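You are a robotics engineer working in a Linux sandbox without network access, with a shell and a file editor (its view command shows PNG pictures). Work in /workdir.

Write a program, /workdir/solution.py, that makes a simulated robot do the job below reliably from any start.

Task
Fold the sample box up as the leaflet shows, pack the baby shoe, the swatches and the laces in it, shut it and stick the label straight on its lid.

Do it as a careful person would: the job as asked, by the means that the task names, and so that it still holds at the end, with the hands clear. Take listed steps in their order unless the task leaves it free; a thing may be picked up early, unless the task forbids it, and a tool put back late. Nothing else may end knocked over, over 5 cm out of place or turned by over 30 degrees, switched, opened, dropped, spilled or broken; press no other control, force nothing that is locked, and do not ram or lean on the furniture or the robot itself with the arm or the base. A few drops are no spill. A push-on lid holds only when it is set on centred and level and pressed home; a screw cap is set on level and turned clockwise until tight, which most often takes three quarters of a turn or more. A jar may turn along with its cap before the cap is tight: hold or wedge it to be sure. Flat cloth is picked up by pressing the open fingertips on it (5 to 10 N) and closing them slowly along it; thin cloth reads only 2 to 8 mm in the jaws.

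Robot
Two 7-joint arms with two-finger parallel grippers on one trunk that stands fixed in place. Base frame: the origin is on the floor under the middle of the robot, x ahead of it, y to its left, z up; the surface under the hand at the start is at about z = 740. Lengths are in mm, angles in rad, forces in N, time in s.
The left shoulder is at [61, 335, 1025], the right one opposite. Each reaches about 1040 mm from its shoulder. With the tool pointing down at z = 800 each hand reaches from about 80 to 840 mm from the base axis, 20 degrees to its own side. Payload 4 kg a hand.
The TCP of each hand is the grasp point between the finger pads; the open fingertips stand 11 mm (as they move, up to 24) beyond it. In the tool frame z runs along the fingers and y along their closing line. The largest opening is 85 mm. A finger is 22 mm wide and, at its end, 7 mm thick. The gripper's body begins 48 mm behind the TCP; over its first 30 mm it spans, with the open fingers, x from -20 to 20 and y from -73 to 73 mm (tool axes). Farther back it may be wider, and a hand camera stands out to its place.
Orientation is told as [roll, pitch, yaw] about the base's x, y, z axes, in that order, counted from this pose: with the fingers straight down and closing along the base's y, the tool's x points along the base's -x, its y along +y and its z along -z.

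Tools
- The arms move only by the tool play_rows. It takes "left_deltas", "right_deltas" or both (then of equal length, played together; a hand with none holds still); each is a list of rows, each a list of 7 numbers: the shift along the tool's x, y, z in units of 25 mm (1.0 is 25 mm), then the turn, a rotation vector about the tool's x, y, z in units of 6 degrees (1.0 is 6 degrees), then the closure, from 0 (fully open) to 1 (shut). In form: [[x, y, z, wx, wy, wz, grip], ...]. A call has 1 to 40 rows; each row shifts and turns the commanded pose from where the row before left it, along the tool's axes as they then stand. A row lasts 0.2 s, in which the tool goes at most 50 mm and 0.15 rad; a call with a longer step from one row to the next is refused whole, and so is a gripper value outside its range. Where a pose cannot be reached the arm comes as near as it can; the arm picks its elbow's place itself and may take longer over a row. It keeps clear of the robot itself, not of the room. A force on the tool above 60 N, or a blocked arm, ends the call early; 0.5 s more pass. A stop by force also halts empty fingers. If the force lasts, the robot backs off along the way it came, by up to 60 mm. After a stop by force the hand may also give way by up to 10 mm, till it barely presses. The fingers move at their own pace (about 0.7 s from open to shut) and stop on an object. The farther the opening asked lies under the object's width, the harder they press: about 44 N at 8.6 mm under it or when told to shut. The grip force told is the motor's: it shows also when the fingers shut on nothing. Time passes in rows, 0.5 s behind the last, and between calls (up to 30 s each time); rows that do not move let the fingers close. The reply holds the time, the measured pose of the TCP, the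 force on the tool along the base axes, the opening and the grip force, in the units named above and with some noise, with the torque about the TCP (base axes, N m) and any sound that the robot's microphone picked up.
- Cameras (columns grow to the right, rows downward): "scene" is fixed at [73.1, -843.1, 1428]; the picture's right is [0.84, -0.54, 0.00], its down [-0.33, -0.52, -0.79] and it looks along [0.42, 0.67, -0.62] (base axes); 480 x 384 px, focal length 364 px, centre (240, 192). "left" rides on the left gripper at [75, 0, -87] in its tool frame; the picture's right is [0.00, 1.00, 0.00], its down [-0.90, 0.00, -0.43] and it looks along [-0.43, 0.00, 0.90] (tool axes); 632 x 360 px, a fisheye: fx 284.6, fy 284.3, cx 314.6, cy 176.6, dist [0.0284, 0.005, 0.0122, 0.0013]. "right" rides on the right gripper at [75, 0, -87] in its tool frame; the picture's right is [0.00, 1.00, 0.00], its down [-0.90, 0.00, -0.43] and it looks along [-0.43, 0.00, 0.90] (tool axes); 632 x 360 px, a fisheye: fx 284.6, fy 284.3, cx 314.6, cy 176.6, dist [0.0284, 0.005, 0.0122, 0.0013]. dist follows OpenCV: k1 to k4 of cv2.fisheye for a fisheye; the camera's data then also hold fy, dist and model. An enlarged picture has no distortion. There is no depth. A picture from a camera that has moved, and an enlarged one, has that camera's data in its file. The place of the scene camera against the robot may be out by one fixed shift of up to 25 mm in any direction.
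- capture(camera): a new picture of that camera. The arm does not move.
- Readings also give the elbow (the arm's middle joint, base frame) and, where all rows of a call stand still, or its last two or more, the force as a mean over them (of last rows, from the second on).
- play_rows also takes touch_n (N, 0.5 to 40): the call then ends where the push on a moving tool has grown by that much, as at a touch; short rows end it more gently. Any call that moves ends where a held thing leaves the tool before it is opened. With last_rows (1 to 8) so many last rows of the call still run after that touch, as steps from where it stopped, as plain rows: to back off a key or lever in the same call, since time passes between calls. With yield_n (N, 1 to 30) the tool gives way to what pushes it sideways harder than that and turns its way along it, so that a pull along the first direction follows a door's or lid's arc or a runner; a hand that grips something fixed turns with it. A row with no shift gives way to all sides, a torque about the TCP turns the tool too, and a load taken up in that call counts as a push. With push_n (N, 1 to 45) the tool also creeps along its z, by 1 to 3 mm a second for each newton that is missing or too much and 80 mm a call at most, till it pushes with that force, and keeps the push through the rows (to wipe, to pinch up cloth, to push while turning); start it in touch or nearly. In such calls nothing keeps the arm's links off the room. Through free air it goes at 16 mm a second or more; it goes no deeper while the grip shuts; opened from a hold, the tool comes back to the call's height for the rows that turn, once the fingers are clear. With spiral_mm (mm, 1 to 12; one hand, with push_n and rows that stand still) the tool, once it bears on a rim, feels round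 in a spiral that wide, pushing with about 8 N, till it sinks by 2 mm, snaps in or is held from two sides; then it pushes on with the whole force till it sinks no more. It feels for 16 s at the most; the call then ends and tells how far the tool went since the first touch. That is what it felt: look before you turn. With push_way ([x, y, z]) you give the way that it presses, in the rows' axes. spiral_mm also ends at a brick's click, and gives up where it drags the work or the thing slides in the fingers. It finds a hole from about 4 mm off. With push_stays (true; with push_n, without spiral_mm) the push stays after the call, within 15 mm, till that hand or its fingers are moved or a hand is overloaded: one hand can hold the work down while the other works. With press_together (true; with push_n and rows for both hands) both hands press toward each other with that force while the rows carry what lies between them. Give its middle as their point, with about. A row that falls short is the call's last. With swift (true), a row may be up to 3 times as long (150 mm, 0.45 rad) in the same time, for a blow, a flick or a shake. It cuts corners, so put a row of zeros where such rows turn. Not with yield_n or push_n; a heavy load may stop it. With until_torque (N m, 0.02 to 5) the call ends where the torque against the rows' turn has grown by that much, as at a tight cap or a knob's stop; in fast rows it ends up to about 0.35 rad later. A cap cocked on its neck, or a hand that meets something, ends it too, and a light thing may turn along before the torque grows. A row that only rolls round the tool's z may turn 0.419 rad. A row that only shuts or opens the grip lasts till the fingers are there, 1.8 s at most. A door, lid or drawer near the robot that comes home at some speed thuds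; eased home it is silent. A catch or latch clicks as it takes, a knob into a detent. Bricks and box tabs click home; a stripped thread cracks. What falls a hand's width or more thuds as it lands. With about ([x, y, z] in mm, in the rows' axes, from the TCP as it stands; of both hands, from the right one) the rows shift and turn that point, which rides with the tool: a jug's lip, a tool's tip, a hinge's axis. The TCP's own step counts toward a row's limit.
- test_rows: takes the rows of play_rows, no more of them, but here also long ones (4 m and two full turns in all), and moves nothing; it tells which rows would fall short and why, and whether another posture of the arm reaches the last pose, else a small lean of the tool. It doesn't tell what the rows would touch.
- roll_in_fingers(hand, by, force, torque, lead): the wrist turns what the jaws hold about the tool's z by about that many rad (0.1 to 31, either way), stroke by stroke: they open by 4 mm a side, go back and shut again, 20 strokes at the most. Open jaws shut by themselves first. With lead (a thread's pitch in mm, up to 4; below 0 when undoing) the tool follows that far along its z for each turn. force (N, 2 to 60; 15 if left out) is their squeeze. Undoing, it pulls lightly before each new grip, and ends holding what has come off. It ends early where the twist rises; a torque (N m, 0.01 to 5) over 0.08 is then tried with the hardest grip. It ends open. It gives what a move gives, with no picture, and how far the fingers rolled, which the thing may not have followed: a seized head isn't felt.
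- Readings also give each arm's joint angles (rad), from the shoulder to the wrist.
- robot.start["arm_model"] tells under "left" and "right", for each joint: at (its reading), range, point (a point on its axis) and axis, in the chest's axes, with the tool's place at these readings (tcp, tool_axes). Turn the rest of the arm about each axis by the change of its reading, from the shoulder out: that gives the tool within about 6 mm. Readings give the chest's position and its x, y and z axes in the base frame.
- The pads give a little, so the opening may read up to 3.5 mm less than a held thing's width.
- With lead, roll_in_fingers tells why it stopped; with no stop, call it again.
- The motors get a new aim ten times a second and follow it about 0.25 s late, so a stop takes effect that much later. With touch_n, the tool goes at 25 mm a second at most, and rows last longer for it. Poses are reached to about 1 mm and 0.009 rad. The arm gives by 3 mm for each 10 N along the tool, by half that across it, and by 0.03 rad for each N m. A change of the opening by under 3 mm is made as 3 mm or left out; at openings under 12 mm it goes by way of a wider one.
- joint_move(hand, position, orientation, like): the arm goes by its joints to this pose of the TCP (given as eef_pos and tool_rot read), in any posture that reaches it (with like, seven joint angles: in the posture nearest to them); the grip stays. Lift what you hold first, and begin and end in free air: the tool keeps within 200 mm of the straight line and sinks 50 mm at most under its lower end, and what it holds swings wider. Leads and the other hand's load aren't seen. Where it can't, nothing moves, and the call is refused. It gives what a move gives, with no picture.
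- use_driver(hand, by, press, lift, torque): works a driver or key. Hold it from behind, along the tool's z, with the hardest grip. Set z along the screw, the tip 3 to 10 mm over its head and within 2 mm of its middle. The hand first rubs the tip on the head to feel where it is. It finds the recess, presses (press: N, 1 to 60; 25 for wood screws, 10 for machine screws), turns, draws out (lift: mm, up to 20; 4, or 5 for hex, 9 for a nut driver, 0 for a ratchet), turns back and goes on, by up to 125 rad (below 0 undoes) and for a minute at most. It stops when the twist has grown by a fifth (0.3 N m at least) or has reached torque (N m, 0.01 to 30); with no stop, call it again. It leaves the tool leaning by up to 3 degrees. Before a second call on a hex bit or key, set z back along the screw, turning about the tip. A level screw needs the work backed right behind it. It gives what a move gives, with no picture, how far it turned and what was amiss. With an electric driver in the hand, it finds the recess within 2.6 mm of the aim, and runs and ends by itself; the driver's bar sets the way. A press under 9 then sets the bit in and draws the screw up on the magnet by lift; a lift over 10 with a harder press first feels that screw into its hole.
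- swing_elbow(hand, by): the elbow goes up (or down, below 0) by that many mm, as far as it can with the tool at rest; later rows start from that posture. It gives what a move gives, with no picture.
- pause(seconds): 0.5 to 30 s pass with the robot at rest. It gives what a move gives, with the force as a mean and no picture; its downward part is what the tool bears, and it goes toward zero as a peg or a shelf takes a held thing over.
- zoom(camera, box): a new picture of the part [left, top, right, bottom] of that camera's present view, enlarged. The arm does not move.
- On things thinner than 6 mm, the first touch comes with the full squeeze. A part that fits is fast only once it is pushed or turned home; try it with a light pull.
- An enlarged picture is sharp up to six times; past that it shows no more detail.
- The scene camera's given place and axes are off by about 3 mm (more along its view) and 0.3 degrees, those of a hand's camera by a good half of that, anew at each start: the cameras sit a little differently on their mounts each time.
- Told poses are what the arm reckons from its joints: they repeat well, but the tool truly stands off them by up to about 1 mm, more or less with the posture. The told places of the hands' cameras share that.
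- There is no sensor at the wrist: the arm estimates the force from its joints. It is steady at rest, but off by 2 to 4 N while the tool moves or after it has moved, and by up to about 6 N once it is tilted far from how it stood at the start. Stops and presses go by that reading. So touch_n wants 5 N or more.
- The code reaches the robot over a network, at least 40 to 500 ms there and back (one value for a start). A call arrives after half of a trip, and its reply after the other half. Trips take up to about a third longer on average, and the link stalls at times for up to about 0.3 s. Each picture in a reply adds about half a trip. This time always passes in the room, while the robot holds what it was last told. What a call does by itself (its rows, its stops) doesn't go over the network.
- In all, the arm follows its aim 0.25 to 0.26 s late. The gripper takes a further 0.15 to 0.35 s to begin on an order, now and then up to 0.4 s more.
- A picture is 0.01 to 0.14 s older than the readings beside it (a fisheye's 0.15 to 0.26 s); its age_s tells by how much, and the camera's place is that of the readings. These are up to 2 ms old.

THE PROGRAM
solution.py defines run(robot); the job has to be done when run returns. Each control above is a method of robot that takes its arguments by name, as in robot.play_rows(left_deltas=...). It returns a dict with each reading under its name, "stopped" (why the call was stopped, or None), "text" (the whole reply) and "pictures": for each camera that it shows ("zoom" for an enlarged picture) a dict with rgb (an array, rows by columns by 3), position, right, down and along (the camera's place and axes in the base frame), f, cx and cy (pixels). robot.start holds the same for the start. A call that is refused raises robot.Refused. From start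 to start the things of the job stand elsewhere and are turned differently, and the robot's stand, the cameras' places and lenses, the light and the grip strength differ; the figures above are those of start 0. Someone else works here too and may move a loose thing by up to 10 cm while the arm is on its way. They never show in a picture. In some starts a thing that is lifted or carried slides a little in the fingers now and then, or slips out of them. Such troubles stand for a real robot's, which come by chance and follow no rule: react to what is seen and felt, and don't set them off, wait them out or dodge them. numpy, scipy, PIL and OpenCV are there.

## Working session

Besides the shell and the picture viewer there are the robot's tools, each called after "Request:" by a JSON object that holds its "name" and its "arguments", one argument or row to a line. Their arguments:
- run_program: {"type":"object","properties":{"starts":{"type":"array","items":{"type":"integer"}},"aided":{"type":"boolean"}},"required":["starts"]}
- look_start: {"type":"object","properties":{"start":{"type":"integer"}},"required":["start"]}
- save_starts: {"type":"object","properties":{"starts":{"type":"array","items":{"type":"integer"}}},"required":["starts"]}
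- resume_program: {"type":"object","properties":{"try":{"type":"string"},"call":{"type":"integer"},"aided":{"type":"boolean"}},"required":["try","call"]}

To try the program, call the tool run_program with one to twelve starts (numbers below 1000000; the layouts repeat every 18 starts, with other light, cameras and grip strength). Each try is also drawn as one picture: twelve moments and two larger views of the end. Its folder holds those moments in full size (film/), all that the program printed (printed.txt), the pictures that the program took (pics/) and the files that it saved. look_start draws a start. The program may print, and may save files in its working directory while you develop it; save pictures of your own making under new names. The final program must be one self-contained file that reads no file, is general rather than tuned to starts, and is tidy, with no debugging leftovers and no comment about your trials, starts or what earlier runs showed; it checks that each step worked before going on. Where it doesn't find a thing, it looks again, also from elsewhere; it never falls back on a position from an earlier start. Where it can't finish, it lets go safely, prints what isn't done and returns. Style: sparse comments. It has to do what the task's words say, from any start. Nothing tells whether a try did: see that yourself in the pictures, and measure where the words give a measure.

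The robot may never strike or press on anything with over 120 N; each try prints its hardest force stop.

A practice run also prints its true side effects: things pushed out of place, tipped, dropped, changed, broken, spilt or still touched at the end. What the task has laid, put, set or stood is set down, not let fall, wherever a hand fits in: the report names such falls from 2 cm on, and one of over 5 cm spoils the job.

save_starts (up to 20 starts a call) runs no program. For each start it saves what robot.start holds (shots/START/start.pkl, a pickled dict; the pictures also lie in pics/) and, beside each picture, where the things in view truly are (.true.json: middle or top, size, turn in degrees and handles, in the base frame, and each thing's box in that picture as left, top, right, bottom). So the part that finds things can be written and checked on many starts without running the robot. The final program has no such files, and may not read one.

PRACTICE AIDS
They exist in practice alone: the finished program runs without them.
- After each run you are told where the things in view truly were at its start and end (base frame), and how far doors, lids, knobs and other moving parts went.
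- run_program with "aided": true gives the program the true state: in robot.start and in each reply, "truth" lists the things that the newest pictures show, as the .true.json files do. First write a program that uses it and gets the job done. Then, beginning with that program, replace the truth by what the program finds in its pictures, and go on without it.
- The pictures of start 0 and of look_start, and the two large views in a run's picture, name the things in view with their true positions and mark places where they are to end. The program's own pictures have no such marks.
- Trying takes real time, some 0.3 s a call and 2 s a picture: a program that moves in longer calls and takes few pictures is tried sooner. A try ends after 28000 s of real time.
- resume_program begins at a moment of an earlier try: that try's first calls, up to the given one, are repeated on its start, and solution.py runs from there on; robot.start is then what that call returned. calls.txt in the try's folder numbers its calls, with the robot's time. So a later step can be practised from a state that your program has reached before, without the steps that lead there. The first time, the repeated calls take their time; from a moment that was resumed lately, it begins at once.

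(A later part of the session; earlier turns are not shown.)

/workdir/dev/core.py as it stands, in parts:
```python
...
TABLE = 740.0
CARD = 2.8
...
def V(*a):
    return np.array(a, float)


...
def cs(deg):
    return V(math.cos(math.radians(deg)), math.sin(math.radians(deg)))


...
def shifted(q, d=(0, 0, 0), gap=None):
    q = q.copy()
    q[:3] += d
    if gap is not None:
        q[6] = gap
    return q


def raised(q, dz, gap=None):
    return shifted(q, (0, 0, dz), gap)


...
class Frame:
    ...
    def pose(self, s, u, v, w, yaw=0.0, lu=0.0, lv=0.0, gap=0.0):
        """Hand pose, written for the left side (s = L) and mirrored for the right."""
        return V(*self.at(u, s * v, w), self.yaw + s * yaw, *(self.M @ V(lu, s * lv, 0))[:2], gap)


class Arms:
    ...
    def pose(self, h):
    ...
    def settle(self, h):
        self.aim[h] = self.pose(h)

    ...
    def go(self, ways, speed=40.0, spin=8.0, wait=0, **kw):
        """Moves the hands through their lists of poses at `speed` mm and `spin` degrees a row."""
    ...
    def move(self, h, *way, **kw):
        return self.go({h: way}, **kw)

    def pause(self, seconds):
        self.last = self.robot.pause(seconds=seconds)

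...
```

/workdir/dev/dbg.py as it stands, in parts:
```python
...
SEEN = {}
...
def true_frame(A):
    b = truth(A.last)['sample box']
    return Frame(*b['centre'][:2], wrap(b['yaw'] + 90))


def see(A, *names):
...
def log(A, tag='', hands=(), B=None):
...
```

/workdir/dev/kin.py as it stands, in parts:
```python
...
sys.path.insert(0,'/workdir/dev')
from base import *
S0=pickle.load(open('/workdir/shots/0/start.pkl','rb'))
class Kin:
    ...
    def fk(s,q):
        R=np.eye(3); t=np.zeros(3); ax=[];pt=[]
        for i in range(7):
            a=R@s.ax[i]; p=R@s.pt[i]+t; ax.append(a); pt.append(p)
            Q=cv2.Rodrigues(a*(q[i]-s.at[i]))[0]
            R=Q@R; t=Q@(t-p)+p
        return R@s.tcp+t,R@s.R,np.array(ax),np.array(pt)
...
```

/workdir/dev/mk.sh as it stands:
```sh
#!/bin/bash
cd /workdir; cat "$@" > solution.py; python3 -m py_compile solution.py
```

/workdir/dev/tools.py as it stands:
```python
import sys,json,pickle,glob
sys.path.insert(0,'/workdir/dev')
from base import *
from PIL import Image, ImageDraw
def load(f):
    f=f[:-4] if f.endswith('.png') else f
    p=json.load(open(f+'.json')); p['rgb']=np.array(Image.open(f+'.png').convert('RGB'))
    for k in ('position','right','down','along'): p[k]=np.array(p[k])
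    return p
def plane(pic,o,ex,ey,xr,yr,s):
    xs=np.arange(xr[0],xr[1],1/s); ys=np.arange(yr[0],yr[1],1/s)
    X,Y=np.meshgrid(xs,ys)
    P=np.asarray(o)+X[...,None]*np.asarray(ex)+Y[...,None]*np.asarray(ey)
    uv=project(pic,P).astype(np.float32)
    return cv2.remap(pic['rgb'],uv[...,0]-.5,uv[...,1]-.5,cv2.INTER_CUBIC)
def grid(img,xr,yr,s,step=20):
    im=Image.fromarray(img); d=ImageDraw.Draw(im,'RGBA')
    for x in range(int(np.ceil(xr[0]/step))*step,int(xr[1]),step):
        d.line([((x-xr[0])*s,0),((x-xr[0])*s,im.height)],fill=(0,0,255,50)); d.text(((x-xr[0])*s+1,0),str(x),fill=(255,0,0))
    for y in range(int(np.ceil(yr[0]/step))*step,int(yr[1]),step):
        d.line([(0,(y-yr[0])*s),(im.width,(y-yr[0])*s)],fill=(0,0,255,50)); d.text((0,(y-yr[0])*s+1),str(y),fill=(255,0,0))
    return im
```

```bash
cd /workdir; sed -i 's/^from base import \*/from core import */' dev/kin.py dev/tools.py; python3 - <<'E'
import sys; sys.path.insert(0,'/workdir/dev')
from kin import *
from scipy.optimize import least_squares
np.set_printoptions(precision=1,suppress=True,linewidth=170)
D=np.load('runs/017_start15/comp.npy')
print(D[:18,[1,9,10,11,12,13,14,15,16,17,18,19,20]])
K={1:Kin('left'),-1:Kin('right')}
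def C(x,r):
    P,Q,ax,pt=K[int(r[0])].fk(r[2:9])
    tip=P+Q[:,2]*23.8
    J=np.cross(ax,tip-pt).T
    c=np.r_[[x[0]]*4,[x[1]]*3]*1e-3
    Ct=Q@np.diag([x[2],x[2],x[3]])@Q.T
    return J@np.diag(c)@J.T*1e-3+Ct
idx=[i for i in range(len(D)) if D[i,1]==1]
def res(x):
    o=[]
    for i in idx:
        r=D[i]; o.append(np.linalg.solve(C(x,r),r[9:12])-r[15:18])
    return np.ravel(o)
s=least_squares(res,[0.5,2,0.15,0.3]); print(np.round(s.x*100),np.sqrt(np.mean(s.fun**2)))
print(s.fun.reshape(-1,3)[::3].T)
np.set_printoptions(precision=2)
for i in idx[::7]: print(np.degrees(D[i,2:9])); print(C(s.x,D[i]))
E
```

```text
[[  0.    0.    0.    0.    0.    0.    0.    0.4   1.4   1.1  -0.1  -0.1   0. ]
 [  1.   -0.1  -0.3   7.8   0.   -0.    0.2  -4.3   3.3  15.6   0.1  -0.    0.1]
 [  1.   -0.   -0.2  13.6   0.   -0.1   0.1  -6.9   7.1  27.    0.1   0.1   0.1]
 [  1.   -0.9  -2.1  13.6  -0.2  -0.    0.3  -8.9   5.6  26.1  -0.    0.1   0. ]
 [  1.    7.1  -2.1  13.7  -0.1  -0.9   0.7   2.9   3.6  22.   -0.3  -0.   -0.1]
 [  1.    3.   -6.1  13.7  -0.1  -0.6   1.   -1.8  -0.7  21.6  -0.5  -0.1   0.1]
 [  1.    3.2   1.9  13.6  -0.1  -0.4  -0.1  -3.3  10.5  25.4  -0.1   0.2  -0.1]
 [  1.    3.2  -2.1  13.7  -0.1  -0.5   0.4  -3.4   5.2  24.   -0.2   0.1  -0.1]
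 [  2.    0.7  -0.1  -0.4   0.   -0.    0.2   0.7   1.9  -1.9  -0.2   0.1  -0.1]
 [  0.    0.    0.    0.    0.    0.    0.    0.8   2.1  -0.6  -0.2   0.2   0.1]
 [  1.    0.5   0.3  11.3   0.2  -0.4   0.2  -3.5   5.9  23.9  -0.1   0.1  -0.1]
 [  1.    0.5   0.3  17.2   0.1  -0.5   0.2  -6.2   7.9  37.5   0.    0.2  -0. ]
 [  1.   -3.3   0.3  17.2   0.2   0.    0.1 -12.4   9.3  40.1  -0.    0.2   0.1]
 [  1.    4.7   0.3  17.2   0.2  -1.    0.1  -2.9   8.3  36.6  -0.    0.1  -0.1]
 [  1.    0.7  -3.8  17.3  -0.   -0.6   0.7  -5.9   2.3  36.2  -0.1   0.1   0.1]
 [  1.    0.9   4.1  17.1   0.3  -0.7  -0.2  -8.   13.2  39.7   0.1   0.2  -0.1]
 [  1.    0.9   0.   17.2   0.2  -0.6   0.2  -7.6   7.7  38.4   0.    0.3  -0.1]
 [  2.    1.1   0.1  -0.5   0.2  -0.3  -0.1  -0.4   2.1  -0.7  -0.3   0.   -0.2]]
[96. 64. 32. 29.] 1.0382902975627937
[[ 0.5  0.3  1.5 -0.9 -0.7 -0.9 -0.7 -1.5 -1.5 -1.1]
 [-0.4 -2.  -2.8 -0.2  0.5 -0.  -0.8 -1.1 -0.7 -1.9]
 [-0.2  0.7  0.6 -0.5 -0.5 -0.6 -0.2 -0.2  0.3  1. ]]
[ 24.69  49.5  -21.77  91.1   23.78  43.89 113.22]
[[ 0.83  0.07  0.19]
 [ 0.07  0.85 -0.16]
 [ 0.19 -0.16  0.58]]
[ 36.78  39.82  18.91 120.72 -74.31  29.68 -54.49]
[[ 0.84  0.08  0.18]
 [ 0.08  0.75 -0.14]
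 [ 0.18 -0.14  0.52]]
[ 35.12  57.93  19.42  67.72 -19.6   57.18 -23.78]
[[ 0.76  0.13  0.26]
 [ 0.13  0.99 -0.13]
 [ 0.26 -0.13  0.71]]
[ 39.3   50.31  -6.02  84.     6.47  45.78 -37.47]
[[ 0.86 -0.1   0.19]
 [-0.1   0.86  0.19]
 [ 0.19  0.19  0.63]]
```

```bash
cd /workdir; cat > dev/ops.py <<'E'


def travel(A, goals, z=130.0):
    """Up, across and down to the goals; ends at rest in free air."""
    ways = {}
    for h, q in goals.items():
        a = A.aim[h]
        ways[h] = [raised(a, max(0, TABLE + z - a[2])), raised(q, max(0, TABLE + z - q[2])), q]
    A.go(ways, speed=45, spin=8.4)
    for h in goals:
        A.settle(h)


def give(h, q):
    """The arm's compliance at a pose, in mm for each N."""
    r = V(q[0] - 60, q[1] - h * 330, 0) / 1000
    d, z = np.linalg.norm(r), V(0, 0, 1)
    side = np.cross(z, r)
    return (np.diag([0.7, 0.7, 0.3 + 1.05 * d * d]) + 0.9 * np.outer(side, side)
            + 0.48 * (np.outer(r, z) + np.outer(z, r)))


def pushing(h, q, f):
    """The aim at which the fingertip stands at q and pushes with the force f."""
    return shifted(q, give(h, q) @ np.asarray(f, float))


def press(A, h, q, n, bias=(0, 0, 0)):
    A.move(h, q, pushing(h, q, V(*bias) + (0, 0, -n)), speed=7)


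class Crease:
    """Fingertip poses in the plane across a crease; e points from the crease out along the flat flap."""

    def __init__(self, B, s, at, e, yaw):
        self.B, self.s, self.at, self.e, self.yaw = B, s, V(*at), V(*e), yaw
        self.out = B.M @ V(e[0], s * e[1], 0)

    def tip(self, x, w, lean=0.0, gap=0.0):
        return self.B.pose(self.s, *(self.at + self.e * x), w, self.yaw, *(self.e * lean), gap)

    def corner(self, a, r):
        c, sn = cs(a)
        return self.tip(r * c + 1.4 * sn + 6.5, 1.4 + r * sn - 1.4 * c)

    def vector(self, a, radial, along):
        c, sn = cs(a)
        return self.out * (radial * c - along * sn) + V(0, 0, radial * sn + along * c)


def arc(a0, a1, r, step=8.0):
    return np.linspace(a0, a1, int(abs(math.radians(a1 - a0)) * r / step) + 2)[1:]


def peel(A, h, C, length, squeeze, lift, ends):
    first = pushing(h, C.corner(0, length), C.vector(0, -squeeze(0), -2))
    A.move(h, pushing(h, C.corner(0, length + 7), (0, 0, -2)), first, speed=5)
    length += np.clip((A.pose(h) - C.corner(0, length))[:3] @ C.out, -4, 4)
    log(A, 'push L%.1f' % length, [h, -h], C.B)
    P = lambda a: pushing(h, C.corner(a, length), C.vector(a, -squeeze(a), lift * min(1, a / 14) - 0.5))
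    a0 = 0
    for a1 in ends:
        A.move(h, *map(P, [a0, *arc(a0, a1, length, 6 if a0 == 0 else 10)]))
        log(A, 'a%d' % a1, [h], C.B)
        a0 = a1
E
cat > dev/e7.py <<'E'


def run(robot):
    A = Arms(robot)
    B = true_frame(A)
    x = int(B.o[0])
    hq = B.pose(L, 5, 35, CARD, 180, lv=20)
    hq[2] += 2
    C = Crease(B, R, (-64, 30), (-1, 0), 90 if x != 499 else 270)
    travel(A, {L: raised(hq, 6), R: raised(C.corner(0, 74.5), 6)}, 80)
    see(A, 'front wall')
    press(A, L, hq, 28, 5 * C.out)
    peel(A, R, C, 67.5, lambda a: 10 if a < 100 else 10 - (a - 100) / 8, 3.5, (20, 90) if x == 499 else (20, 90, 133))
    if x != 499:
        A.pause(5)
    A.move(R, raised(A.aim[R], 45), speed=20)
    log(A, 'rel', [R, L], B)
    if x != 499 or SEEN.get('front wall', 0) < 30:
        return
    C = Crease(B, R, (-64, 62), (-1, 0), 180)
    edge = lambda a: C.tip(67.5 * cs(a)[0] + 11, 67.5 * cs(a)[1] - 22)
    A.move(R, C.tip(85, 95), C.tip(85, 15), speed=35)
    for dwell in (0, 0, 5, 10, 20, 30):
        A.move(R, *map(edge, range(38, 100, 10)), speed=20)
        log(A, 'in', [R], B)
        if dwell:
            A.pause(dwell)
            log(A, 'dwelt%d' % dwell, [R], B)
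        A.move(R, C.tip(40, 35), C.tip(75, 20), speed=30)
        log(A, 'out', [], B)
E
dev/mk.sh dev/core.py dev/dbg.py dev/ops.py dev/e7.py
```

```text
(no output)
```

Request:
{"name": "run_program", "arguments": {
  "starts": [14,15],
  "aided": true
}}

```text
start 14: the program ran to its end; ended at 112 s after 24 calls; force stops 0; side effects: sample box is still touched; picture: runs/018_start14/film.png
truly, at the start (base frame, mm): sample box middle [499.0, 31.0, 741.0], turned -87.0 degrees; baby shoe middle [430.0, -272.0, 762.0], turned 92.0 degrees; sample box inside top [503.0, 31.0, 743.0], turned -87.0 degrees; swatches middle [657.0, -300.0, 748.0], turned 6.0 degrees; laces middle [415.0, 345.0, 749.0], turned -164.0 degrees; label middle [535.0, 404.0, 815.0], turned -80.0 degrees; sample box left inner wall middle [487.0, 232.0, 741.0], turned to 0.0 degrees (shut 90.0, open 0.0); label feeder middle [571.0, 410.0, 777.0], turned -80.0 degrees; sample box left wall top middle [489.0, 195.0, 741.0], turned to 0.0 degrees (shut 90.0, open 0.0); sample box right inner wall middle [511.0, -171.0, 741.0], turned to 0.0 degrees (shut 90.0, open 0.0); sample box right wall top middle [509.0, -134.0, 741.0], turned to 0.0 degrees (shut 90.0, open 0.0); sample box right outer wall middle [506.0, -97.0, 741.0], turned to 0.0 degrees (shut 90.0, open 0.0); sample box left outer wall middle [491.0, 158.0, 741.0], turned to 0.0 degrees (shut 90.0, open 0.0); sample box left back ear middle [588.0, 155.0, 741.0], turned to 0.0 degrees (shut 90.0, open 0.0); sample box right back ear middle [602.0, -82.0, 741.0], turned to 0.0 degrees (shut 90.0, open 0.0); sample box right front ear middle [409.0, -94.0, 741.0], turned to -0.0 degrees (shut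 90.0, open 0.0)
truly, at the end (base frame, mm): sample box middle [499.0, 31.0, 741.0], turned -86.0 degrees; baby shoe middle [430.0, -272.0, 762.0], turned 92.0 degrees; sample box inside top [503.0, 31.0, 743.0], turned -86.0 degrees; swatches middle [657.0, -300.0, 748.0], turned 6.0 degrees; label middle [535.0, 404.0, 815.0], turned -80.0 degrees; sample box right front ear middle [426.0, -93.0, 770.0], turned to 0.0 degrees (shut 90.0, open 0.0); sample box front wall middle [418.0, 25.0, 771.0], turned to 59.6 degrees (shut 90.0, open 0.0); sample box left outer wall middle [490.0, 158.0, 742.0], turned to 0.0 degrees (shut 90.0, open 0.0); sample box back wall middle [596.0, 37.0, 741.0], turned to 0.0 degrees (shut 90.0, open 0.0); sample box left front ear middle [410.0, 144.0, 770.0], turned to 0.0 degrees (shut 90.0, open 0.0); sample box left back ear middle [587.0, 156.0, 741.0], turned to 0.0 degrees (shut 90.0, open 0.0); sample box left wall top middle [487.0, 195.0, 742.0], turned to -0.0 degrees (shut 90.0, open 0.0); sample box left inner wall middle [485.0, 232.0, 742.0], turned to -0.0 degrees (shut 90.0, open 0.0); sample box right outer wall middle [507.0, -97.0, 741.0], turned to 0.0 degrees (shut 90.0, open 0.0); sample box right wall top middle [510.0, -134.0, 742.0], turned to -0.0 degrees (shut 90.0, open 0.0); sample box right back ear middle [603.0, -81.0, 742.0], turned to 0.0 degrees (shut 90.0, open 0.0)
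truly, parts that move: sample box left inner wall turns from 90 (shut) to 0 (open) degrees: 0 at the start, 0 to 0 on the way, -0 at the end; sample box left wall top turns from 90 (shut) to 0 (open) degrees: 0 at the start, 0 to 0 on the way, -0 at the end; sample box right inner wall turns from 90 (shut) to 0 (open) degrees: 0 at the start, 0 to 0 on the way, 0 at the end; sample box right wall top turns from 90 (shut) to 0 (open) degrees: 0 at the start, 0 to 0 on the way, -0 at the end; sample box right outer wall turns from 90 (shut) to 0 (open) degrees: 0 at the start, 0 to 0 on the way, 0 at the end; sample box left outer wall turns from 90 (shut) to 0 (open) degrees: 0 at the start, 0 to 0 on the way, 0 at the end; sample box left back ear turns from 90 (shut) to 0 (open) degrees: 0 at the start, 0 to 0 on the way, 0 at the end; sample box right back ear turns from 90 (shut) to 0 (open) degrees: 0 at the start, 0 to 0 on the way, 0 at the end
push L66.6 t12 r[-137.1 -31.0 0.2] d[7 -0 0] f[-8 -2 2] l[5.4 35.4 3.1] d[-10 3 -15] f[7 -2 26] box499,31,741,3/0
a20 t14 r[-133.1 -31.3 22.0] d[8 0 2] f[-8 -1 -2] box499,31,741,4/0 F19
a90 t16 r[-72.9 -31.5 63.8] d[2 -0 -1] f[-3 -1 0] F88
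rel t18 r[-71.1 -32.0 108.1] d[-0 0 -0] f[2 -0 -2] l[5.5 35.4 3.1] d[-10 3 -15] f[7 -2 26] F43
in t24 r[-67.2 -61.9 44.6] d[2 -0 0] f[-2 -0 2] F102
out t25 F49
in t28 r[-67.4 -61.9 44.6] d[2 -0 0] f[-3 1 0] F101
out t29 F52
in t31 r[-67.3 -61.9 44.5] d[2 -0 0] f[-3 0 2] F101
dwelt5 t37 r[-66.3 -61.8 44.3] d[1 -0 1] f[-3 0 0] F102
out t39 F59
in t41 r[-66.6 -61.4 44.5] d[1 -1 0] f[-2 1 1] F102
dwelt10 t52 r[-66.6 -61.5 44.5] d[1 -0 0] f[-2 1 1]
out t53 F59
in t55 r[-67.4 -62.1 44.2] d[2 0 1] f[-3 0 1] F101
dwelt20 t76 r[-67.3 -62.2 44.2] d[2 0 1] f[-3 0 0]
out t78 F59
in t80 r[-66.5 -61.7 44.6] d[1 -0 0] f[-4 1 1] F102
dwelt30 t111 r[-66.4 -61.9 44.6] d[1 -0 0] f[-3 1 1]
out t112 F60

start 15: the program ran to its end; ended at 24 s after 9 calls; force stops 0; side effects: sample box is still touched; picture: runs/018_start15/film.png
truly, at the start (base frame, mm): sample box middle [467.0, 13.0, 741.0], turned -80.0 degrees; baby shoe middle [415.0, -290.0, 762.0], turned -107.0 degrees; sample box inside top [471.0, 14.0, 743.0], turned -80.0 degrees; swatches middle [553.0, -280.0, 748.0], turned 145.0 degrees; laces middle [466.0, 316.0, 749.0], turned 51.0 degrees; label middle [586.0, 327.0, 815.0], turned -86.0 degrees; sample box right inner wall middle [502.0, -186.0, 741.0], turned to 0.0 degrees (shut 90.0, open 0.0); sample box right wall top middle [496.0, -150.0, 741.0], turned to 0.0 degrees (shut 90.0, open 0.0); sample box right outer wall middle [489.0, -113.0, 741.0], turned to 0.0 degrees (shut 90.0, open 0.0); sample box right front ear middle [392.0, -121.0, 741.0], turned to -0.0 degrees (shut 90.0, open 0.0); sample box left inner wall middle [432.0, 211.0, 741.0], turned to 0.0 degrees (shut 90.0, open 0.0); sample box left wall top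 middle [438.0, 175.0, 741.0], turned to 0.0 degrees (shut 90.0, open 0.0); sample box right back ear middle [583.0, -87.0, 741.0], turned to 0.0 degrees (shut 90.0, open 0.0); sample box left back ear middle [542.0, 147.0, 741.0], turned to 0.0 degrees (shut 90.0, open 0.0); label feeder middle [623.0, 330.0, 777.0], turned -86.0 degrees; sample box left outer wall middle [445.0, 138.0, 741.0], turned to 0.0 degrees (shut 90.0, open 0.0)
truly, at the end (base frame, mm): sample box middle [468.0, 14.0, 741.0], turned -79.0 degrees; baby shoe middle [415.0, -290.0, 762.0], turned -107.0 degrees; sample box inside top [472.0, 14.0, 743.0], turned -79.0 degrees; swatches middle [553.0, -280.0, 748.0], turned 145.0 degrees; label middle [586.0, 327.0, 815.0], turned -86.0 degrees; sample box left outer wall middle [444.0, 139.0, 742.0], turned to 0.3 degrees (shut 90.0, open 0.0); sample box back wall middle [565.0, 32.0, 742.0], turned to 0.0 degrees (shut 90.0, open 0.0); sample box front wall middle [372.0, -5.0, 741.0], turned to 0.0 degrees (shut 90.0, open 0.0); sample box left back ear middle [541.0, 148.0, 742.0], turned to 0.0 degrees (shut 90.0, open 0.0); sample box left wall top middle [437.0, 175.0, 742.0], turned to -0.0 degrees (shut 90.0, open 0.0); sample box left front ear middle [351.0, 112.0, 742.0], turned to 0.0 degrees (shut 90.0, open 0.0); sample box right outer wall middle [492.0, -112.0, 742.0], turned to 0.1 degrees (shut 90.0, open 0.0); sample box left inner wall middle [430.0, 212.0, 742.0], turned to -0.0 degrees (shut 90.0, open 0.0); sample box right front ear middle [395.0, -121.0, 742.0], turned to 0.0 degrees (shut 90.0, open 0.0); sample box right wall top middle [499.0, -148.0, 742.0], turned to -0.0 degrees (shut 90.0, open 0.0); sample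 box right back ear middle [585.0, -85.0, 742.0], turned to 0.0 degrees (shut 90.0, open 0.0)
truly, parts that move: sample box right inner wall turns from 90 (shut) to 0 (open) degrees: 0 at the start, 0 to 0 on the way, 0 at the end; sample box right wall top turns from 90 (shut) to 0 (open) degrees: 0 at the start, 0 to 0 on the way, -0 at the end; sample box right outer wall turns from 90 (shut) to 0 (open) degrees: 0 at the start, 0 to 0.1 on the way, 0.1 at the end; sample box right front ear turns from 90 (shut) to 0 (open) degrees: -0 at the start, -0 to -0 on the way, 0 at the end; sample box left inner wall turns from 90 (shut) to 0 (open) degrees: 0 at the start, 0 to 0 on the way, -0 at the end; sample box left wall top turns from 90 (shut) to 0 (open) degrees: 0 at the start, 0 to 0 on the way, -0 at the end; sample box right back ear turns from 90 (shut) to 0 (open) degrees: 0 at the start, 0 to 0 on the way, 0 at the end; sample box left back ear turns from 90 (shut) to 0 (open) degrees: 0 at the start, 0 to 0 on the way, 0 at the end
push L66.3 t10 r[-136.8 -31.0 0.4] d[6 0 0] f[-10 0 5] l[4.6 35.0 3.1] d[-8 4 -15] f[5 1 22] box467,13,741,10/0
a20 t12 r[-125.5 -31.1 23.9] d[-0 0 0] f[2 2 0] box468,13,741,11/0
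a90 t14 r[-71.3 -31.5 62.7] d[-0 0 0] f[2 2 1]
a133 t16 r[-28.8 -30.8 46.7] d[-0 0 0] f[1 1 1]
rel t24 r[-29.0 -30.0 92.7] d[0 -1 -1] f[-1 1 1] l[4.8 35.5 3.2] d[-9 4 -15] f[4 1 22] box468,14,741,11/0
```

```bash
cd /workdir; ls; ls dev runs; cat dev/core.py dev/ops.py dev/dbg.py dev/mk.sh
```

```text
__pycache__
dev
pics
runs
shots
solution.py
start0
tmp
dev:
base.py
core.py
dbg.py
e1.py
e2.py
e3.py
e4.py
e5.py
e6.py
e7.py
e8.py
kin.py
mk.sh
mont.py
ops.py
tools.py

runs:
002_start2
003_start1
004_start1
005_start12
006_start1
007_start1
008_start1
009_start10
010_start10
011_start10
012_start10
013_start1
013_start14
013_start16
014_start13
014_start14
014_start16
014_start8
015_start14
015_start15
016_start14
016_start15
017_start15
018_start14
018_start15
import math

import cv2
import numpy as np
from scipy.spatial.transform import Rotation as Rot

R0 = np.diag([-1.0, 1.0, -1.0])
TABLE = 740.0
CARD = 2.8
L, R = 1, -1
NAME = {L: 'left', R: 'right'}


def V(*a):
    return np.array(a, float)


def unit(v):
    v = np.asarray(v, float)
    return v / np.linalg.norm(v)


def cs(deg):
    return V(math.cos(math.radians(deg)), math.sin(math.radians(deg)))


def turn(axis, deg):
    return cv2.Rodrigues(np.asarray(axis, float) * math.radians(deg))[0]


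def rz(deg):
    return turn((0, 0, 1), deg)


def rotvec(M):
    return Rot.from_matrix(M).as_rotvec()


def wrap(deg, period=360.0):
    return (deg + period / 2) % period - period / 2


# ---------------------------------------------------------------- arms
# A hand pose is [x, y, z, yaw, lean_x, lean_y, gap]: the point between the fingertips, the turn about the
# tool's axis, the way the wrist leans from the vertical (degrees) and the opening.

def tip_len(gap):
    return float(np.interp(gap, [0, 21, 42, 64, 85], [23.8, 23.5, 21.6, 17.6, 10.8]))


def tool_axes(q):
    return turn((-q[5], q[4], 0), 1) @ rz(q[3]) @ R0


def tcp(q):
    M = tool_axes(q)
    return q[:3] - M[:, 2] * tip_len(q[6]), M


def shifted(q, d=(0, 0, 0), gap=None):
    q = q.copy()
    q[:3] += d
    if gap is not None:
        q[6] = gap
    return q


def raised(q, dz, gap=None):
    return shifted(q, (0, 0, dz), gap)


def backed(q, d, gap=None):
    return shifted(q, -tool_axes(q)[:, 2] * d, gap)


class Frame:
    """A place on the table: u ahead, v to the left, w up."""

    def __init__(self, x, y, yaw):
        self.o, self.yaw, self.M = V(x, y, TABLE), yaw, rz(yaw)

    def at(self, *p):
        return self.o + self.M @ V(*p)

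    def local(self, p):
        return (np.asarray(p) - self.o) @ self.M

    def pose(self, s, u, v, w, yaw=0.0, lu=0.0, lv=0.0, gap=0.0):
        """Hand pose, written for the left side (s = L) and mirrored for the right."""
        return V(*self.at(u, s * v, w), self.yaw + s * yaw, *(self.M @ V(lu, s * lv, 0))[:2], gap)


class Arms:
    def __init__(self, robot):
        self.robot = robot
        self.last = robot.start
        self.aim = {}
        for h in NAME:
            roll = math.degrees(self.read(h, 'joint angles')[6])
            self.aim[h] = V(0, 0, 0, h * (150 - roll), 0, 0, self.width(h) if self.width(h) > 4 else 0)
            self.settle(h)

    def read(self, h, key):
        return self.last[NAME[h] + '_' + key]

    def force(self, h):
        return V(*self.read(h, 'wrist_force'))

    def width(self, h):
        return min(85.0, self.read(h, 'gripper_width'))

    def pose(self, h):
        M = Rot.from_euler('xyz', self.read(h, 'tool_rot')).as_matrix()
        up, q = M[:, 2], self.aim[h].copy()
        side = np.hypot(*up[:2])
        q[4:6] = up[:2] / max(side, 1e-9) * math.degrees(math.atan2(side, up[2]))
        flat = turn((-q[5], q[4], 0), -1) @ M
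        q[3] += wrap(math.degrees(math.atan2(flat[1, 0], flat[0, 0])) - q[3])
        q[:3] = V(*self.read(h, 'eef_pos')) - up * tip_len(q[6])
        return q

    def settle(self, h):
        self.aim[h] = self.pose(h)

    def rows(self, h, way, speed, spin):
        q, out = self.aim[h], []
        for goal in way:
            (p, M), (p1, M1) = tcp(q), tcp(goal)
            angle = math.hypot(goal[3] - q[3], np.linalg.norm(goal[4:6] - q[4:6]) * 1.1)
            if np.linalg.norm(goal[4:6]) + np.linalg.norm(q[4:6]) > 40:
                angle *= 1.25
            n = max(1, math.ceil(max(np.linalg.norm(p1 - p) / speed, angle / spin) - 1e-6))
            for i in range(1, n + 1):
                mid = q + (goal - q) * i / n
                p1, M1 = tcp(mid)
                row = [*(p1 - p) @ M / 25, *np.degrees(rotvec(M.T @ M1)) / 6, 1 - goal[6] / 85]
                out.append(([float(x) for x in row], shifted(mid, gap=goal[6])))
                p, M = p1, M1
            q = goal
        return out

    def go(self, ways, speed=40.0, spin=8.0, wait=0, **kw):
        """Moves the hands through their lists of poses at `speed` mm and `spin` degrees a row."""
        rows = {h: self.rows(h, way, speed, spin) for h, way in ways.items()}
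        n = max(map(len, rows.values())) + wait
        for r in rows.values():
            r += [([0.0] * 6 + r[-1][0][6:], r[-1][1])] * (n - len(r))
        for i in range(0, n, 40):
            self.last = self.robot.play_rows(**{NAME[h] + '_deltas': [x[0] for x in r[i:i + 40]] for h, r in rows.items()}, **kw)
            for h, r in rows.items():
                self.aim[h] = r[min(n, i + 40) - 1][1]
                if self.last['stopped']:
                    self.settle(h)
            if self.last['stopped']:
                break
        return self.last['stopped']

    def move(self, h, *way, **kw):
        return self.go({h: way}, **kw)

    def pause(self, seconds):
        self.last = self.robot.pause(seconds=seconds)

    def repose(self, h, q, like):
        p, M = tcp(q)
        self.last = self.robot.joint_move(hand=NAME[h], position=[float(x) for x in p], like=[math.radians(a) for a in like],
                                          orientation=[float(a) for a in Rot.from_matrix(M @ R0).as_euler('xyz')])
        self.aim[h] = shifted(q, gap=self.aim[h][6])
        self.settle(h)


def travel(A, goals, z=130.0):
    """Up, across and down to the goals; ends at rest in free air."""
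    ways = {}
    for h, q in goals.items():
        a = A.aim[h]
        ways[h] = [raised(a, max(0, TABLE + z - a[2])), raised(q, max(0, TABLE + z - q[2])), q]
    A.go(ways, speed=45, spin=8.4)
    for h in goals:
        A.settle(h)


def give(h, q):
    """The arm's compliance at a pose, in mm for each N."""
    r = V(q[0] - 60, q[1] - h * 330, 0) / 1000
    d, z = np.linalg.norm(r), V(0, 0, 1)
    side = np.cross(z, r)
    return (np.diag([0.7, 0.7, 0.3 + 1.05 * d * d]) + 0.9 * np.outer(side, side)
            + 0.48 * (np.outer(r, z) + np.outer(z, r)))


def pushing(h, q, f):
    """The aim at which the fingertip stands at q and pushes with the force f."""
    return shifted(q, give(h, q) @ np.asarray(f, float))


def press(A, h, q, n, bias=(0, 0, 0)):
    A.move(h, q, pushing(h, q, V(*bias) + (0, 0, -n)), speed=7)


class Crease:
    """Fingertip poses in the plane across a crease; e points from the crease out along the flat flap."""

    def __init__(self, B, s, at, e, yaw):
        self.B, self.s, self.at, self.e, self.yaw = B, s, V(*at), V(*e), yaw
        self.out = B.M @ V(e[0], s * e[1], 0)

    def tip(self, x, w, lean=0.0, gap=0.0):
        return self.B.pose(self.s, *(self.at + self.e * x), w, self.yaw, *(self.e * lean), gap)

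    def corner(self, a, r):
        c, sn = cs(a)
        return self.tip(r * c + 1.4 * sn + 6.5, 1.4 + r * sn - 1.4 * c)

    def vector(self, a, radial, along):
        c, sn = cs(a)
        return self.out * (radial * c - along * sn) + V(0, 0, radial * sn + along * c)


def arc(a0, a1, r, step=8.0):
    return np.linspace(a0, a1, int(abs(math.radians(a1 - a0)) * r / step) + 2)[1:]


def peel(A, h, C, length, squeeze, lift, ends):
    first = pushing(h, C.corner(0, length), C.vector(0, -squeeze(0), -2))
    A.move(h, pushing(h, C.corner(0, length + 7), (0, 0, -2)), first, speed=5)
    length += np.clip((A.pose(h) - C.corner(0, length))[:3] @ C.out, -4, 4)
    log(A, 'push L%.1f' % length, [h, -h], C.B)
    P = lambda a: pushing(h, C.corner(a, length), C.vector(a, -squeeze(a), lift * min(1, a / 14) - 0.5))
    a0 = 0
    for a1 in ends:
        A.move(h, *map(P, [a0, *arc(a0, a1, length, 6 if a0 == 0 else 10)]))
        log(A, 'a%d' % a1, [h], C.B)
        a0 = a1


SHORT = {'front wall': 'F', 'back wall': 'B', 'lid': 'Lid', 'tuck flap': 'T', 'left front ear': 'LFe', 'left back ear': 'LBe',
         'right front ear': 'RFe', 'right back ear': 'RBe', 'left outer wall': 'LO', 'left wall top': 'LT', 'left inner wall': 'LI',
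         'right outer wall': 'RO', 'right wall top': 'RT', 'right inner wall': 'RI', 'left lid wing': 'LW', 'right lid wing': 'RW'}
SEEN = {}


def truth(r):
    return {t['name']: t for t in r.get('truth', [])}


def true_frame(A):
    b = truth(A.last)['sample box']
    return Frame(*b['centre'][:2], wrap(b['yaw'] + 90))


def see(A, *names):
    best = None
    for cam in ('left', 'right', 'scene'):
        T = truth(A.robot.capture(camera=cam))
        if all('sample box ' + n in T for n in names):
            return
    print('not listed', names)


def survey(A, tag=''):
    T = {}
    for cam in ('scene', 'left', 'right'):
        T.update(truth(A.robot.capture(camera=cam)))
    print(tag, 'ALL', ' '.join('%s%.0f' % (v, T['sample box ' + k]['now']) if 'sample box ' + k in T else v + '?' for k, v in SHORT.items()))
    return T


def log(A, tag='', hands=(), B=None):
    T = truth(A.last)
    s = '%s t%.0f' % (tag, A.last['t'])
    for h in hands:
        p, f = A.pose(h)[:3], A.force(h)
        d = A.aim[h][:3] - p
        if B is not None:
            p, f, d = B.local(p), f @ B.M, d @ B.M
        s += ' %s[%.1f %.1f %.1f] d[%.0f %.0f %.0f] f[%.0f %.0f %.0f]' % (NAME[h][0], *p, *d, *f)
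        if A.width(h) > 1:
            s += ' w%.0f' % A.width(h)
    if 'sample box' in T:
        b = T['sample box']
        k = '%d,%d,%d,%d/%d' % (*b['centre'], wrap(b['yaw'] + 90), b['tilt'])
        if SEEN.get('box') != k:
            s += ' box' + k
        SEEN['box'] = k
    for k, v in SHORT.items():
        if 'sample box ' + k in T:
            a = T['sample box ' + k]['now']
            if abs(a - SEEN.get(k, 0)) > 0.9:
                s += ' %s%.0f' % (v, a)
                SEEN[k] = a
    if A.last['stopped']:
        s += ' STOP:' + ''
    for ln in A.last['text'].split('\n'):
        if ln and not ln.startswith(('t:', 'left_', 'right_', 'chest', 'left joints', 'right joints')):
            if SEEN.get(ln) is None or not ln.startswith('stops so'):
                s += ' |' + ln[:260]
            SEEN[ln] = 1
    print(s)
#!/bin/bash
cd /workdir; cat "$@" > solution.py; python3 -m py_compile solution.py
```

```bash
cd /workdir; cat dev/e7.py; cat dev/e8.py; cat dev/base.py | head -150; cat dev/tools.py; cat dev/mont.py
```

```text
def run(robot):
    A = Arms(robot)
    B = true_frame(A)
    x = int(B.o[0])
    hq = B.pose(L, 5, 35, CARD, 180, lv=20)
    hq[2] += 2
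    C = Crease(B, R, (-64, 30), (-1, 0), 90 if x != 499 else 270)
    travel(A, {L: raised(hq, 6), R: raised(C.corner(0, 74.5), 6)}, 80)
    see(A, 'front wall')
    press(A, L, hq, 28, 5 * C.out)
    peel(A, R, C, 67.5, lambda a: 10 if a < 100 else 10 - (a - 100) / 8, 3.5, (20, 90) if x == 499 else (20, 90, 133))
    if x != 499:
        A.pause(5)
    A.move(R, raised(A.aim[R], 45), speed=20)
    log(A, 'rel', [R, L], B)
    if x != 499 or SEEN.get('front wall', 0) < 30:
        return
    C = Crease(B, R, (-64, 62), (-1, 0), 180)
    edge = lambda a: C.tip(67.5 * cs(a)[0] + 11, 67.5 * cs(a)[1] - 22)
    A.move(R, C.tip(85, 95), C.tip(85, 15), speed=35)
    for dwell in (0, 0, 5, 10, 20, 30):
        A.move(R, *map(edge, range(38, 100, 10)), speed=20)
        log(A, 'in', [R], B)
        if dwell:
            A.pause(dwell)
            log(A, 'dwelt%d' % dwell, [R], B)
        A.move(R, C.tip(40, 35), C.tip(75, 20), speed=30)
        log(A, 'out', [], B)


def run(robot):
    A = Arms(robot)
    B = true_frame(A)
    out = []
    def rec(h, tag):
        d = (A.pose(h) - A.aim[h])
        out.append([h, tag, *A.read(h, 'joint angles'), *d[:6], *A.force(h), *A.read(h, 'ft_torque')])
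    for h, u, v, yaw, lv in ((L, 0, 0, 0, 0), (L, -30, 60, 270, 20), (L, 150, 20, 180, 0), (R, 0, -30, 180, 0)):
        hq = B.pose(h, u, v, CARD, yaw, lv=lv)
        travel(A, {h: raised(hq, 6), -h: B.pose(-h, 0, 260, 160, 90)}, 80)
        rec(h, 0)
        for d in ((0, 0, -8), (0, 0, -14), (4, 0, -14), (-4, 0, -14), (0, 4, -14), (0, -4, -14), (0, 0, -14)):
            A.move(h, shifted(hq, d), speed=6, wait=3)
            rec(h, 1)
        A.move(h, raised(hq, 6), speed=6, wait=3)
        rec(h, 2)
    np.save('comp.npy', np.array(out))
import math
import numpy as np
import cv2
from scipy.spatial.transform import Rotation as Rot

R0 = np.diag([-1.0, 1.0, -1.0])
TABLE = 740.0
HANDS = ('left', 'right')


def V(*a):
    return np.array(a, float)


def unit(v):
    v = np.asarray(v, float)
    return v / np.linalg.norm(v)


def rx(d):
    return Rot.from_euler('x', d, degrees=True).as_matrix()


def ry(d):
    return Rot.from_euler('y', d, degrees=True).as_matrix()


def rz(d):
    return Rot.from_euler('z', d, degrees=True).as_matrix()


def rotvec(R):
    return Rot.from_matrix(R).as_rotvec()


def project(pic, P):
    P = np.asarray(P, float) - np.asarray(pic['position'])
    x, y, z = P @ np.asarray(pic['right']), P @ np.asarray(pic['down']), P @ np.asarray(pic['along'])
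    if pic.get('model') == 'fisheye':
        r = np.maximum(np.hypot(x, y), 1e-9)
        t = np.arctan2(r, z)
        k, t2 = pic['dist'], t * t
        s = t * (1 + t2 * (k[0] + t2 * (k[1] + t2 * (k[2] + t2 * k[3])))) / r
    else:
        s = 1 / np.maximum(z, 1e-6)
    return np.stack([pic['cx'] + pic['f'] * x * s, pic['cy'] + pic.get('fy', pic['f']) * y * s], -1)


def ray(pic, uv):
    uv = np.asarray(uv, float)
    x = (uv[..., 0] - pic['cx']) / pic['f']
    y = (uv[..., 1] - pic['cy']) / pic.get('fy', pic['f'])
    z = np.ones_like(x)
    if pic.get('model') == 'fisheye':
        d = np.maximum(np.hypot(x, y), 1e-9)
        t, k = d.copy(), pic['dist']
        for _ in range(12):
            t2 = t * t
            t = d / (1 + t2 * (k[0] + t2 * (k[1] + t2 * (k[2] + t2 * k[3]))))
        x, y, z = x / d * np.sin(t), y / d * np.sin(t), np.cos(t)
    d = x[..., None] * np.asarray(pic['right']) + y[..., None] * np.asarray(pic['down']) + z[..., None] * np.asarray(pic['along'])
    return d / np.linalg.norm(d, axis=-1, keepdims=True)


def on_plane(pic, uv, z):
    d, c = ray(pic, uv), np.asarray(pic['position'])
    return c + d * ((z - c[2]) / d[..., 2])[..., None]


def tip_len(g):
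    """How far the fingertips stand beyond the TCP at closure g."""
    return float(np.interp(g, [0, 0.25, 0.5, 0.75, 1], [10.8, 17.6, 21.6, 23.5, 23.8]))


class Arms:
    def __init__(self, robot):
        self.robot = robot
        self.last = robot.start
        self.grip = {h: min(1.0, max(0.0, 1 - robot.start[h + '_gripper_width'] / 85.0)) for h in HANDS}
        self.aim = {h: self.pose(h) for h in HANDS}

    def pose(self, h):
        return V(*self.last[h + '_eef_pos']), Rot.from_euler('xyz', self.last[h + '_tool_rot']).as_matrix() @ R0

    def force(self, h):
        return V(*self.last[h + '_wrist_force'])

    def width(self, h):
        return self.last[h + '_gripper_width']

    def rows(self, h, way, speed, turn):
        p, R = self.aim[h]
        g = self.grip[h]
        out = []
        for w in way:
            q = p if w[0] is None else np.asarray(w[0], float)
            S = R if len(w) < 2 or w[1] is None else w[1]
            g = g if len(w) < 3 or w[2] is None else w[2]
            rv = rotvec(R.T @ S)
            n = max(1, math.ceil(np.linalg.norm(q - p) / speed - 1e-6), math.ceil(np.linalg.norm(rv) / turn - 1e-6))
            step, d = Rot.from_rotvec(rv / n).as_matrix(), (q - p) / n
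            for _ in range(n):
                row = [*map(float, R.T @ d / 25), *map(float, rv / n / math.radians(6)), float(g)]
                p, R = p + d, R @ step
                out.append((row, p, R))
        return out

    def go(self, left=None, right=None, speed=40.0, turn=0.14, **kw):
        ways = {h: w for h, w in zip(HANDS, (left, right)) if w is not None}
        rows = {h: self.rows(h, w, speed, turn) for h, w in ways.items()}
        n = max(len(r) for r in rows.values())
        for h, r in rows.items():
            r += [([0.0] * 6 + [r[-1][0][6]], *r[-1][1:])] * (n - len(r))
        for i in range(0, n, 40):
            self.last = self.robot.play_rows(**{h + '_deltas': [x[0] for x in r[i:i + 40]] for h, r in rows.items()}, **kw)
            for h, r in rows.items():
                row, p, R = r[min(n, i + 40) - 1]
                self.grip[h] = row[6]
                self.aim[h] = self.pose(h) if self.last['stopped'] or 'push_n' in kw else (p, R)
            if self.last['stopped']:
                break
        return self.last['stopped']
import sys,json,pickle,glob
sys.path.insert(0,'/workdir/dev')
from core import *
from PIL import Image, ImageDraw
def load(f):
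    f=f[:-4] if f.endswith('.png') else f
    p=json.load(open(f+'.json')); p['rgb']=np.array(Image.open(f+'.png').convert('RGB'))
    for k in ('position','right','down','along'): p[k]=np.array(p[k])
    return p
def plane(pic,o,ex,ey,xr,yr,s):
    xs=np.arange(xr[0],xr[1],1/s); ys=np.arange(yr[0],yr[1],1/s)
    X,Y=np.meshgrid(xs,ys)
    P=np.asarray(o)+X[...,None]*np.asarray(ex)+Y[...,None]*np.asarray(ey)
    uv=project(pic,P).astype(np.float32)
    return cv2.remap(pic['rgb'],uv[...,0]-.5,uv[...,1]-.5,cv2.INTER_CUBIC)
def grid(img,xr,yr,s,step=20):
    im=Image.fromarray(img); d=ImageDraw.Draw(im,'RGBA')
    for x in range(int(np.ceil(xr[0]/step))*step,int(xr[1]),step):
        d.line([((x-xr[0])*s,0),((x-xr[0])*s,im.height)],fill=(0,0,255,50)); d.text(((x-xr[0])*s+1,0),str(x),fill=(255,0,0))
    for y in range(int(np.ceil(yr[0]/step))*step,int(yr[1]),step):
        d.line([(0,(y-yr[0])*s),(im.width,(y-yr[0])*s)],fill=(0,0,255,50)); d.text((0,(y-yr[0])*s+1),str(y),fill=(255,0,0))
    return im
import sys,glob
from PIL import Image, ImageDraw
def mont(fs,out,cols=2,scale=1.0):
    ims=[Image.open(f).convert('RGB') for f in fs]
    ims=[i.resize((int(i.width*scale),int(i.height*scale)),Image.LANCZOS) if scale!=1 else i for i in ims]
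    w=max(i.width for i in ims);h=max(i.height for i in ims)
    rows=(len(ims)+cols-1)//cols
    W=Image.new('RGB',(w*cols,h*rows))
    for k,(i,f) in enumerate(zip(ims,fs)):
        ImageDraw.Draw(i).text((3,3),f.split('/')[-1][:-4],fill=(255,0,255))
        W.paste(i,(w*(k%cols),h*(k//cols)))
    W.save(out)
if __name__=='__main__':
    cols=int(sys.argv[1]); sc=float(sys.argv[2])
    mont(sys.argv[3:],'/workdir/tmp/a.png',cols,sc)
```

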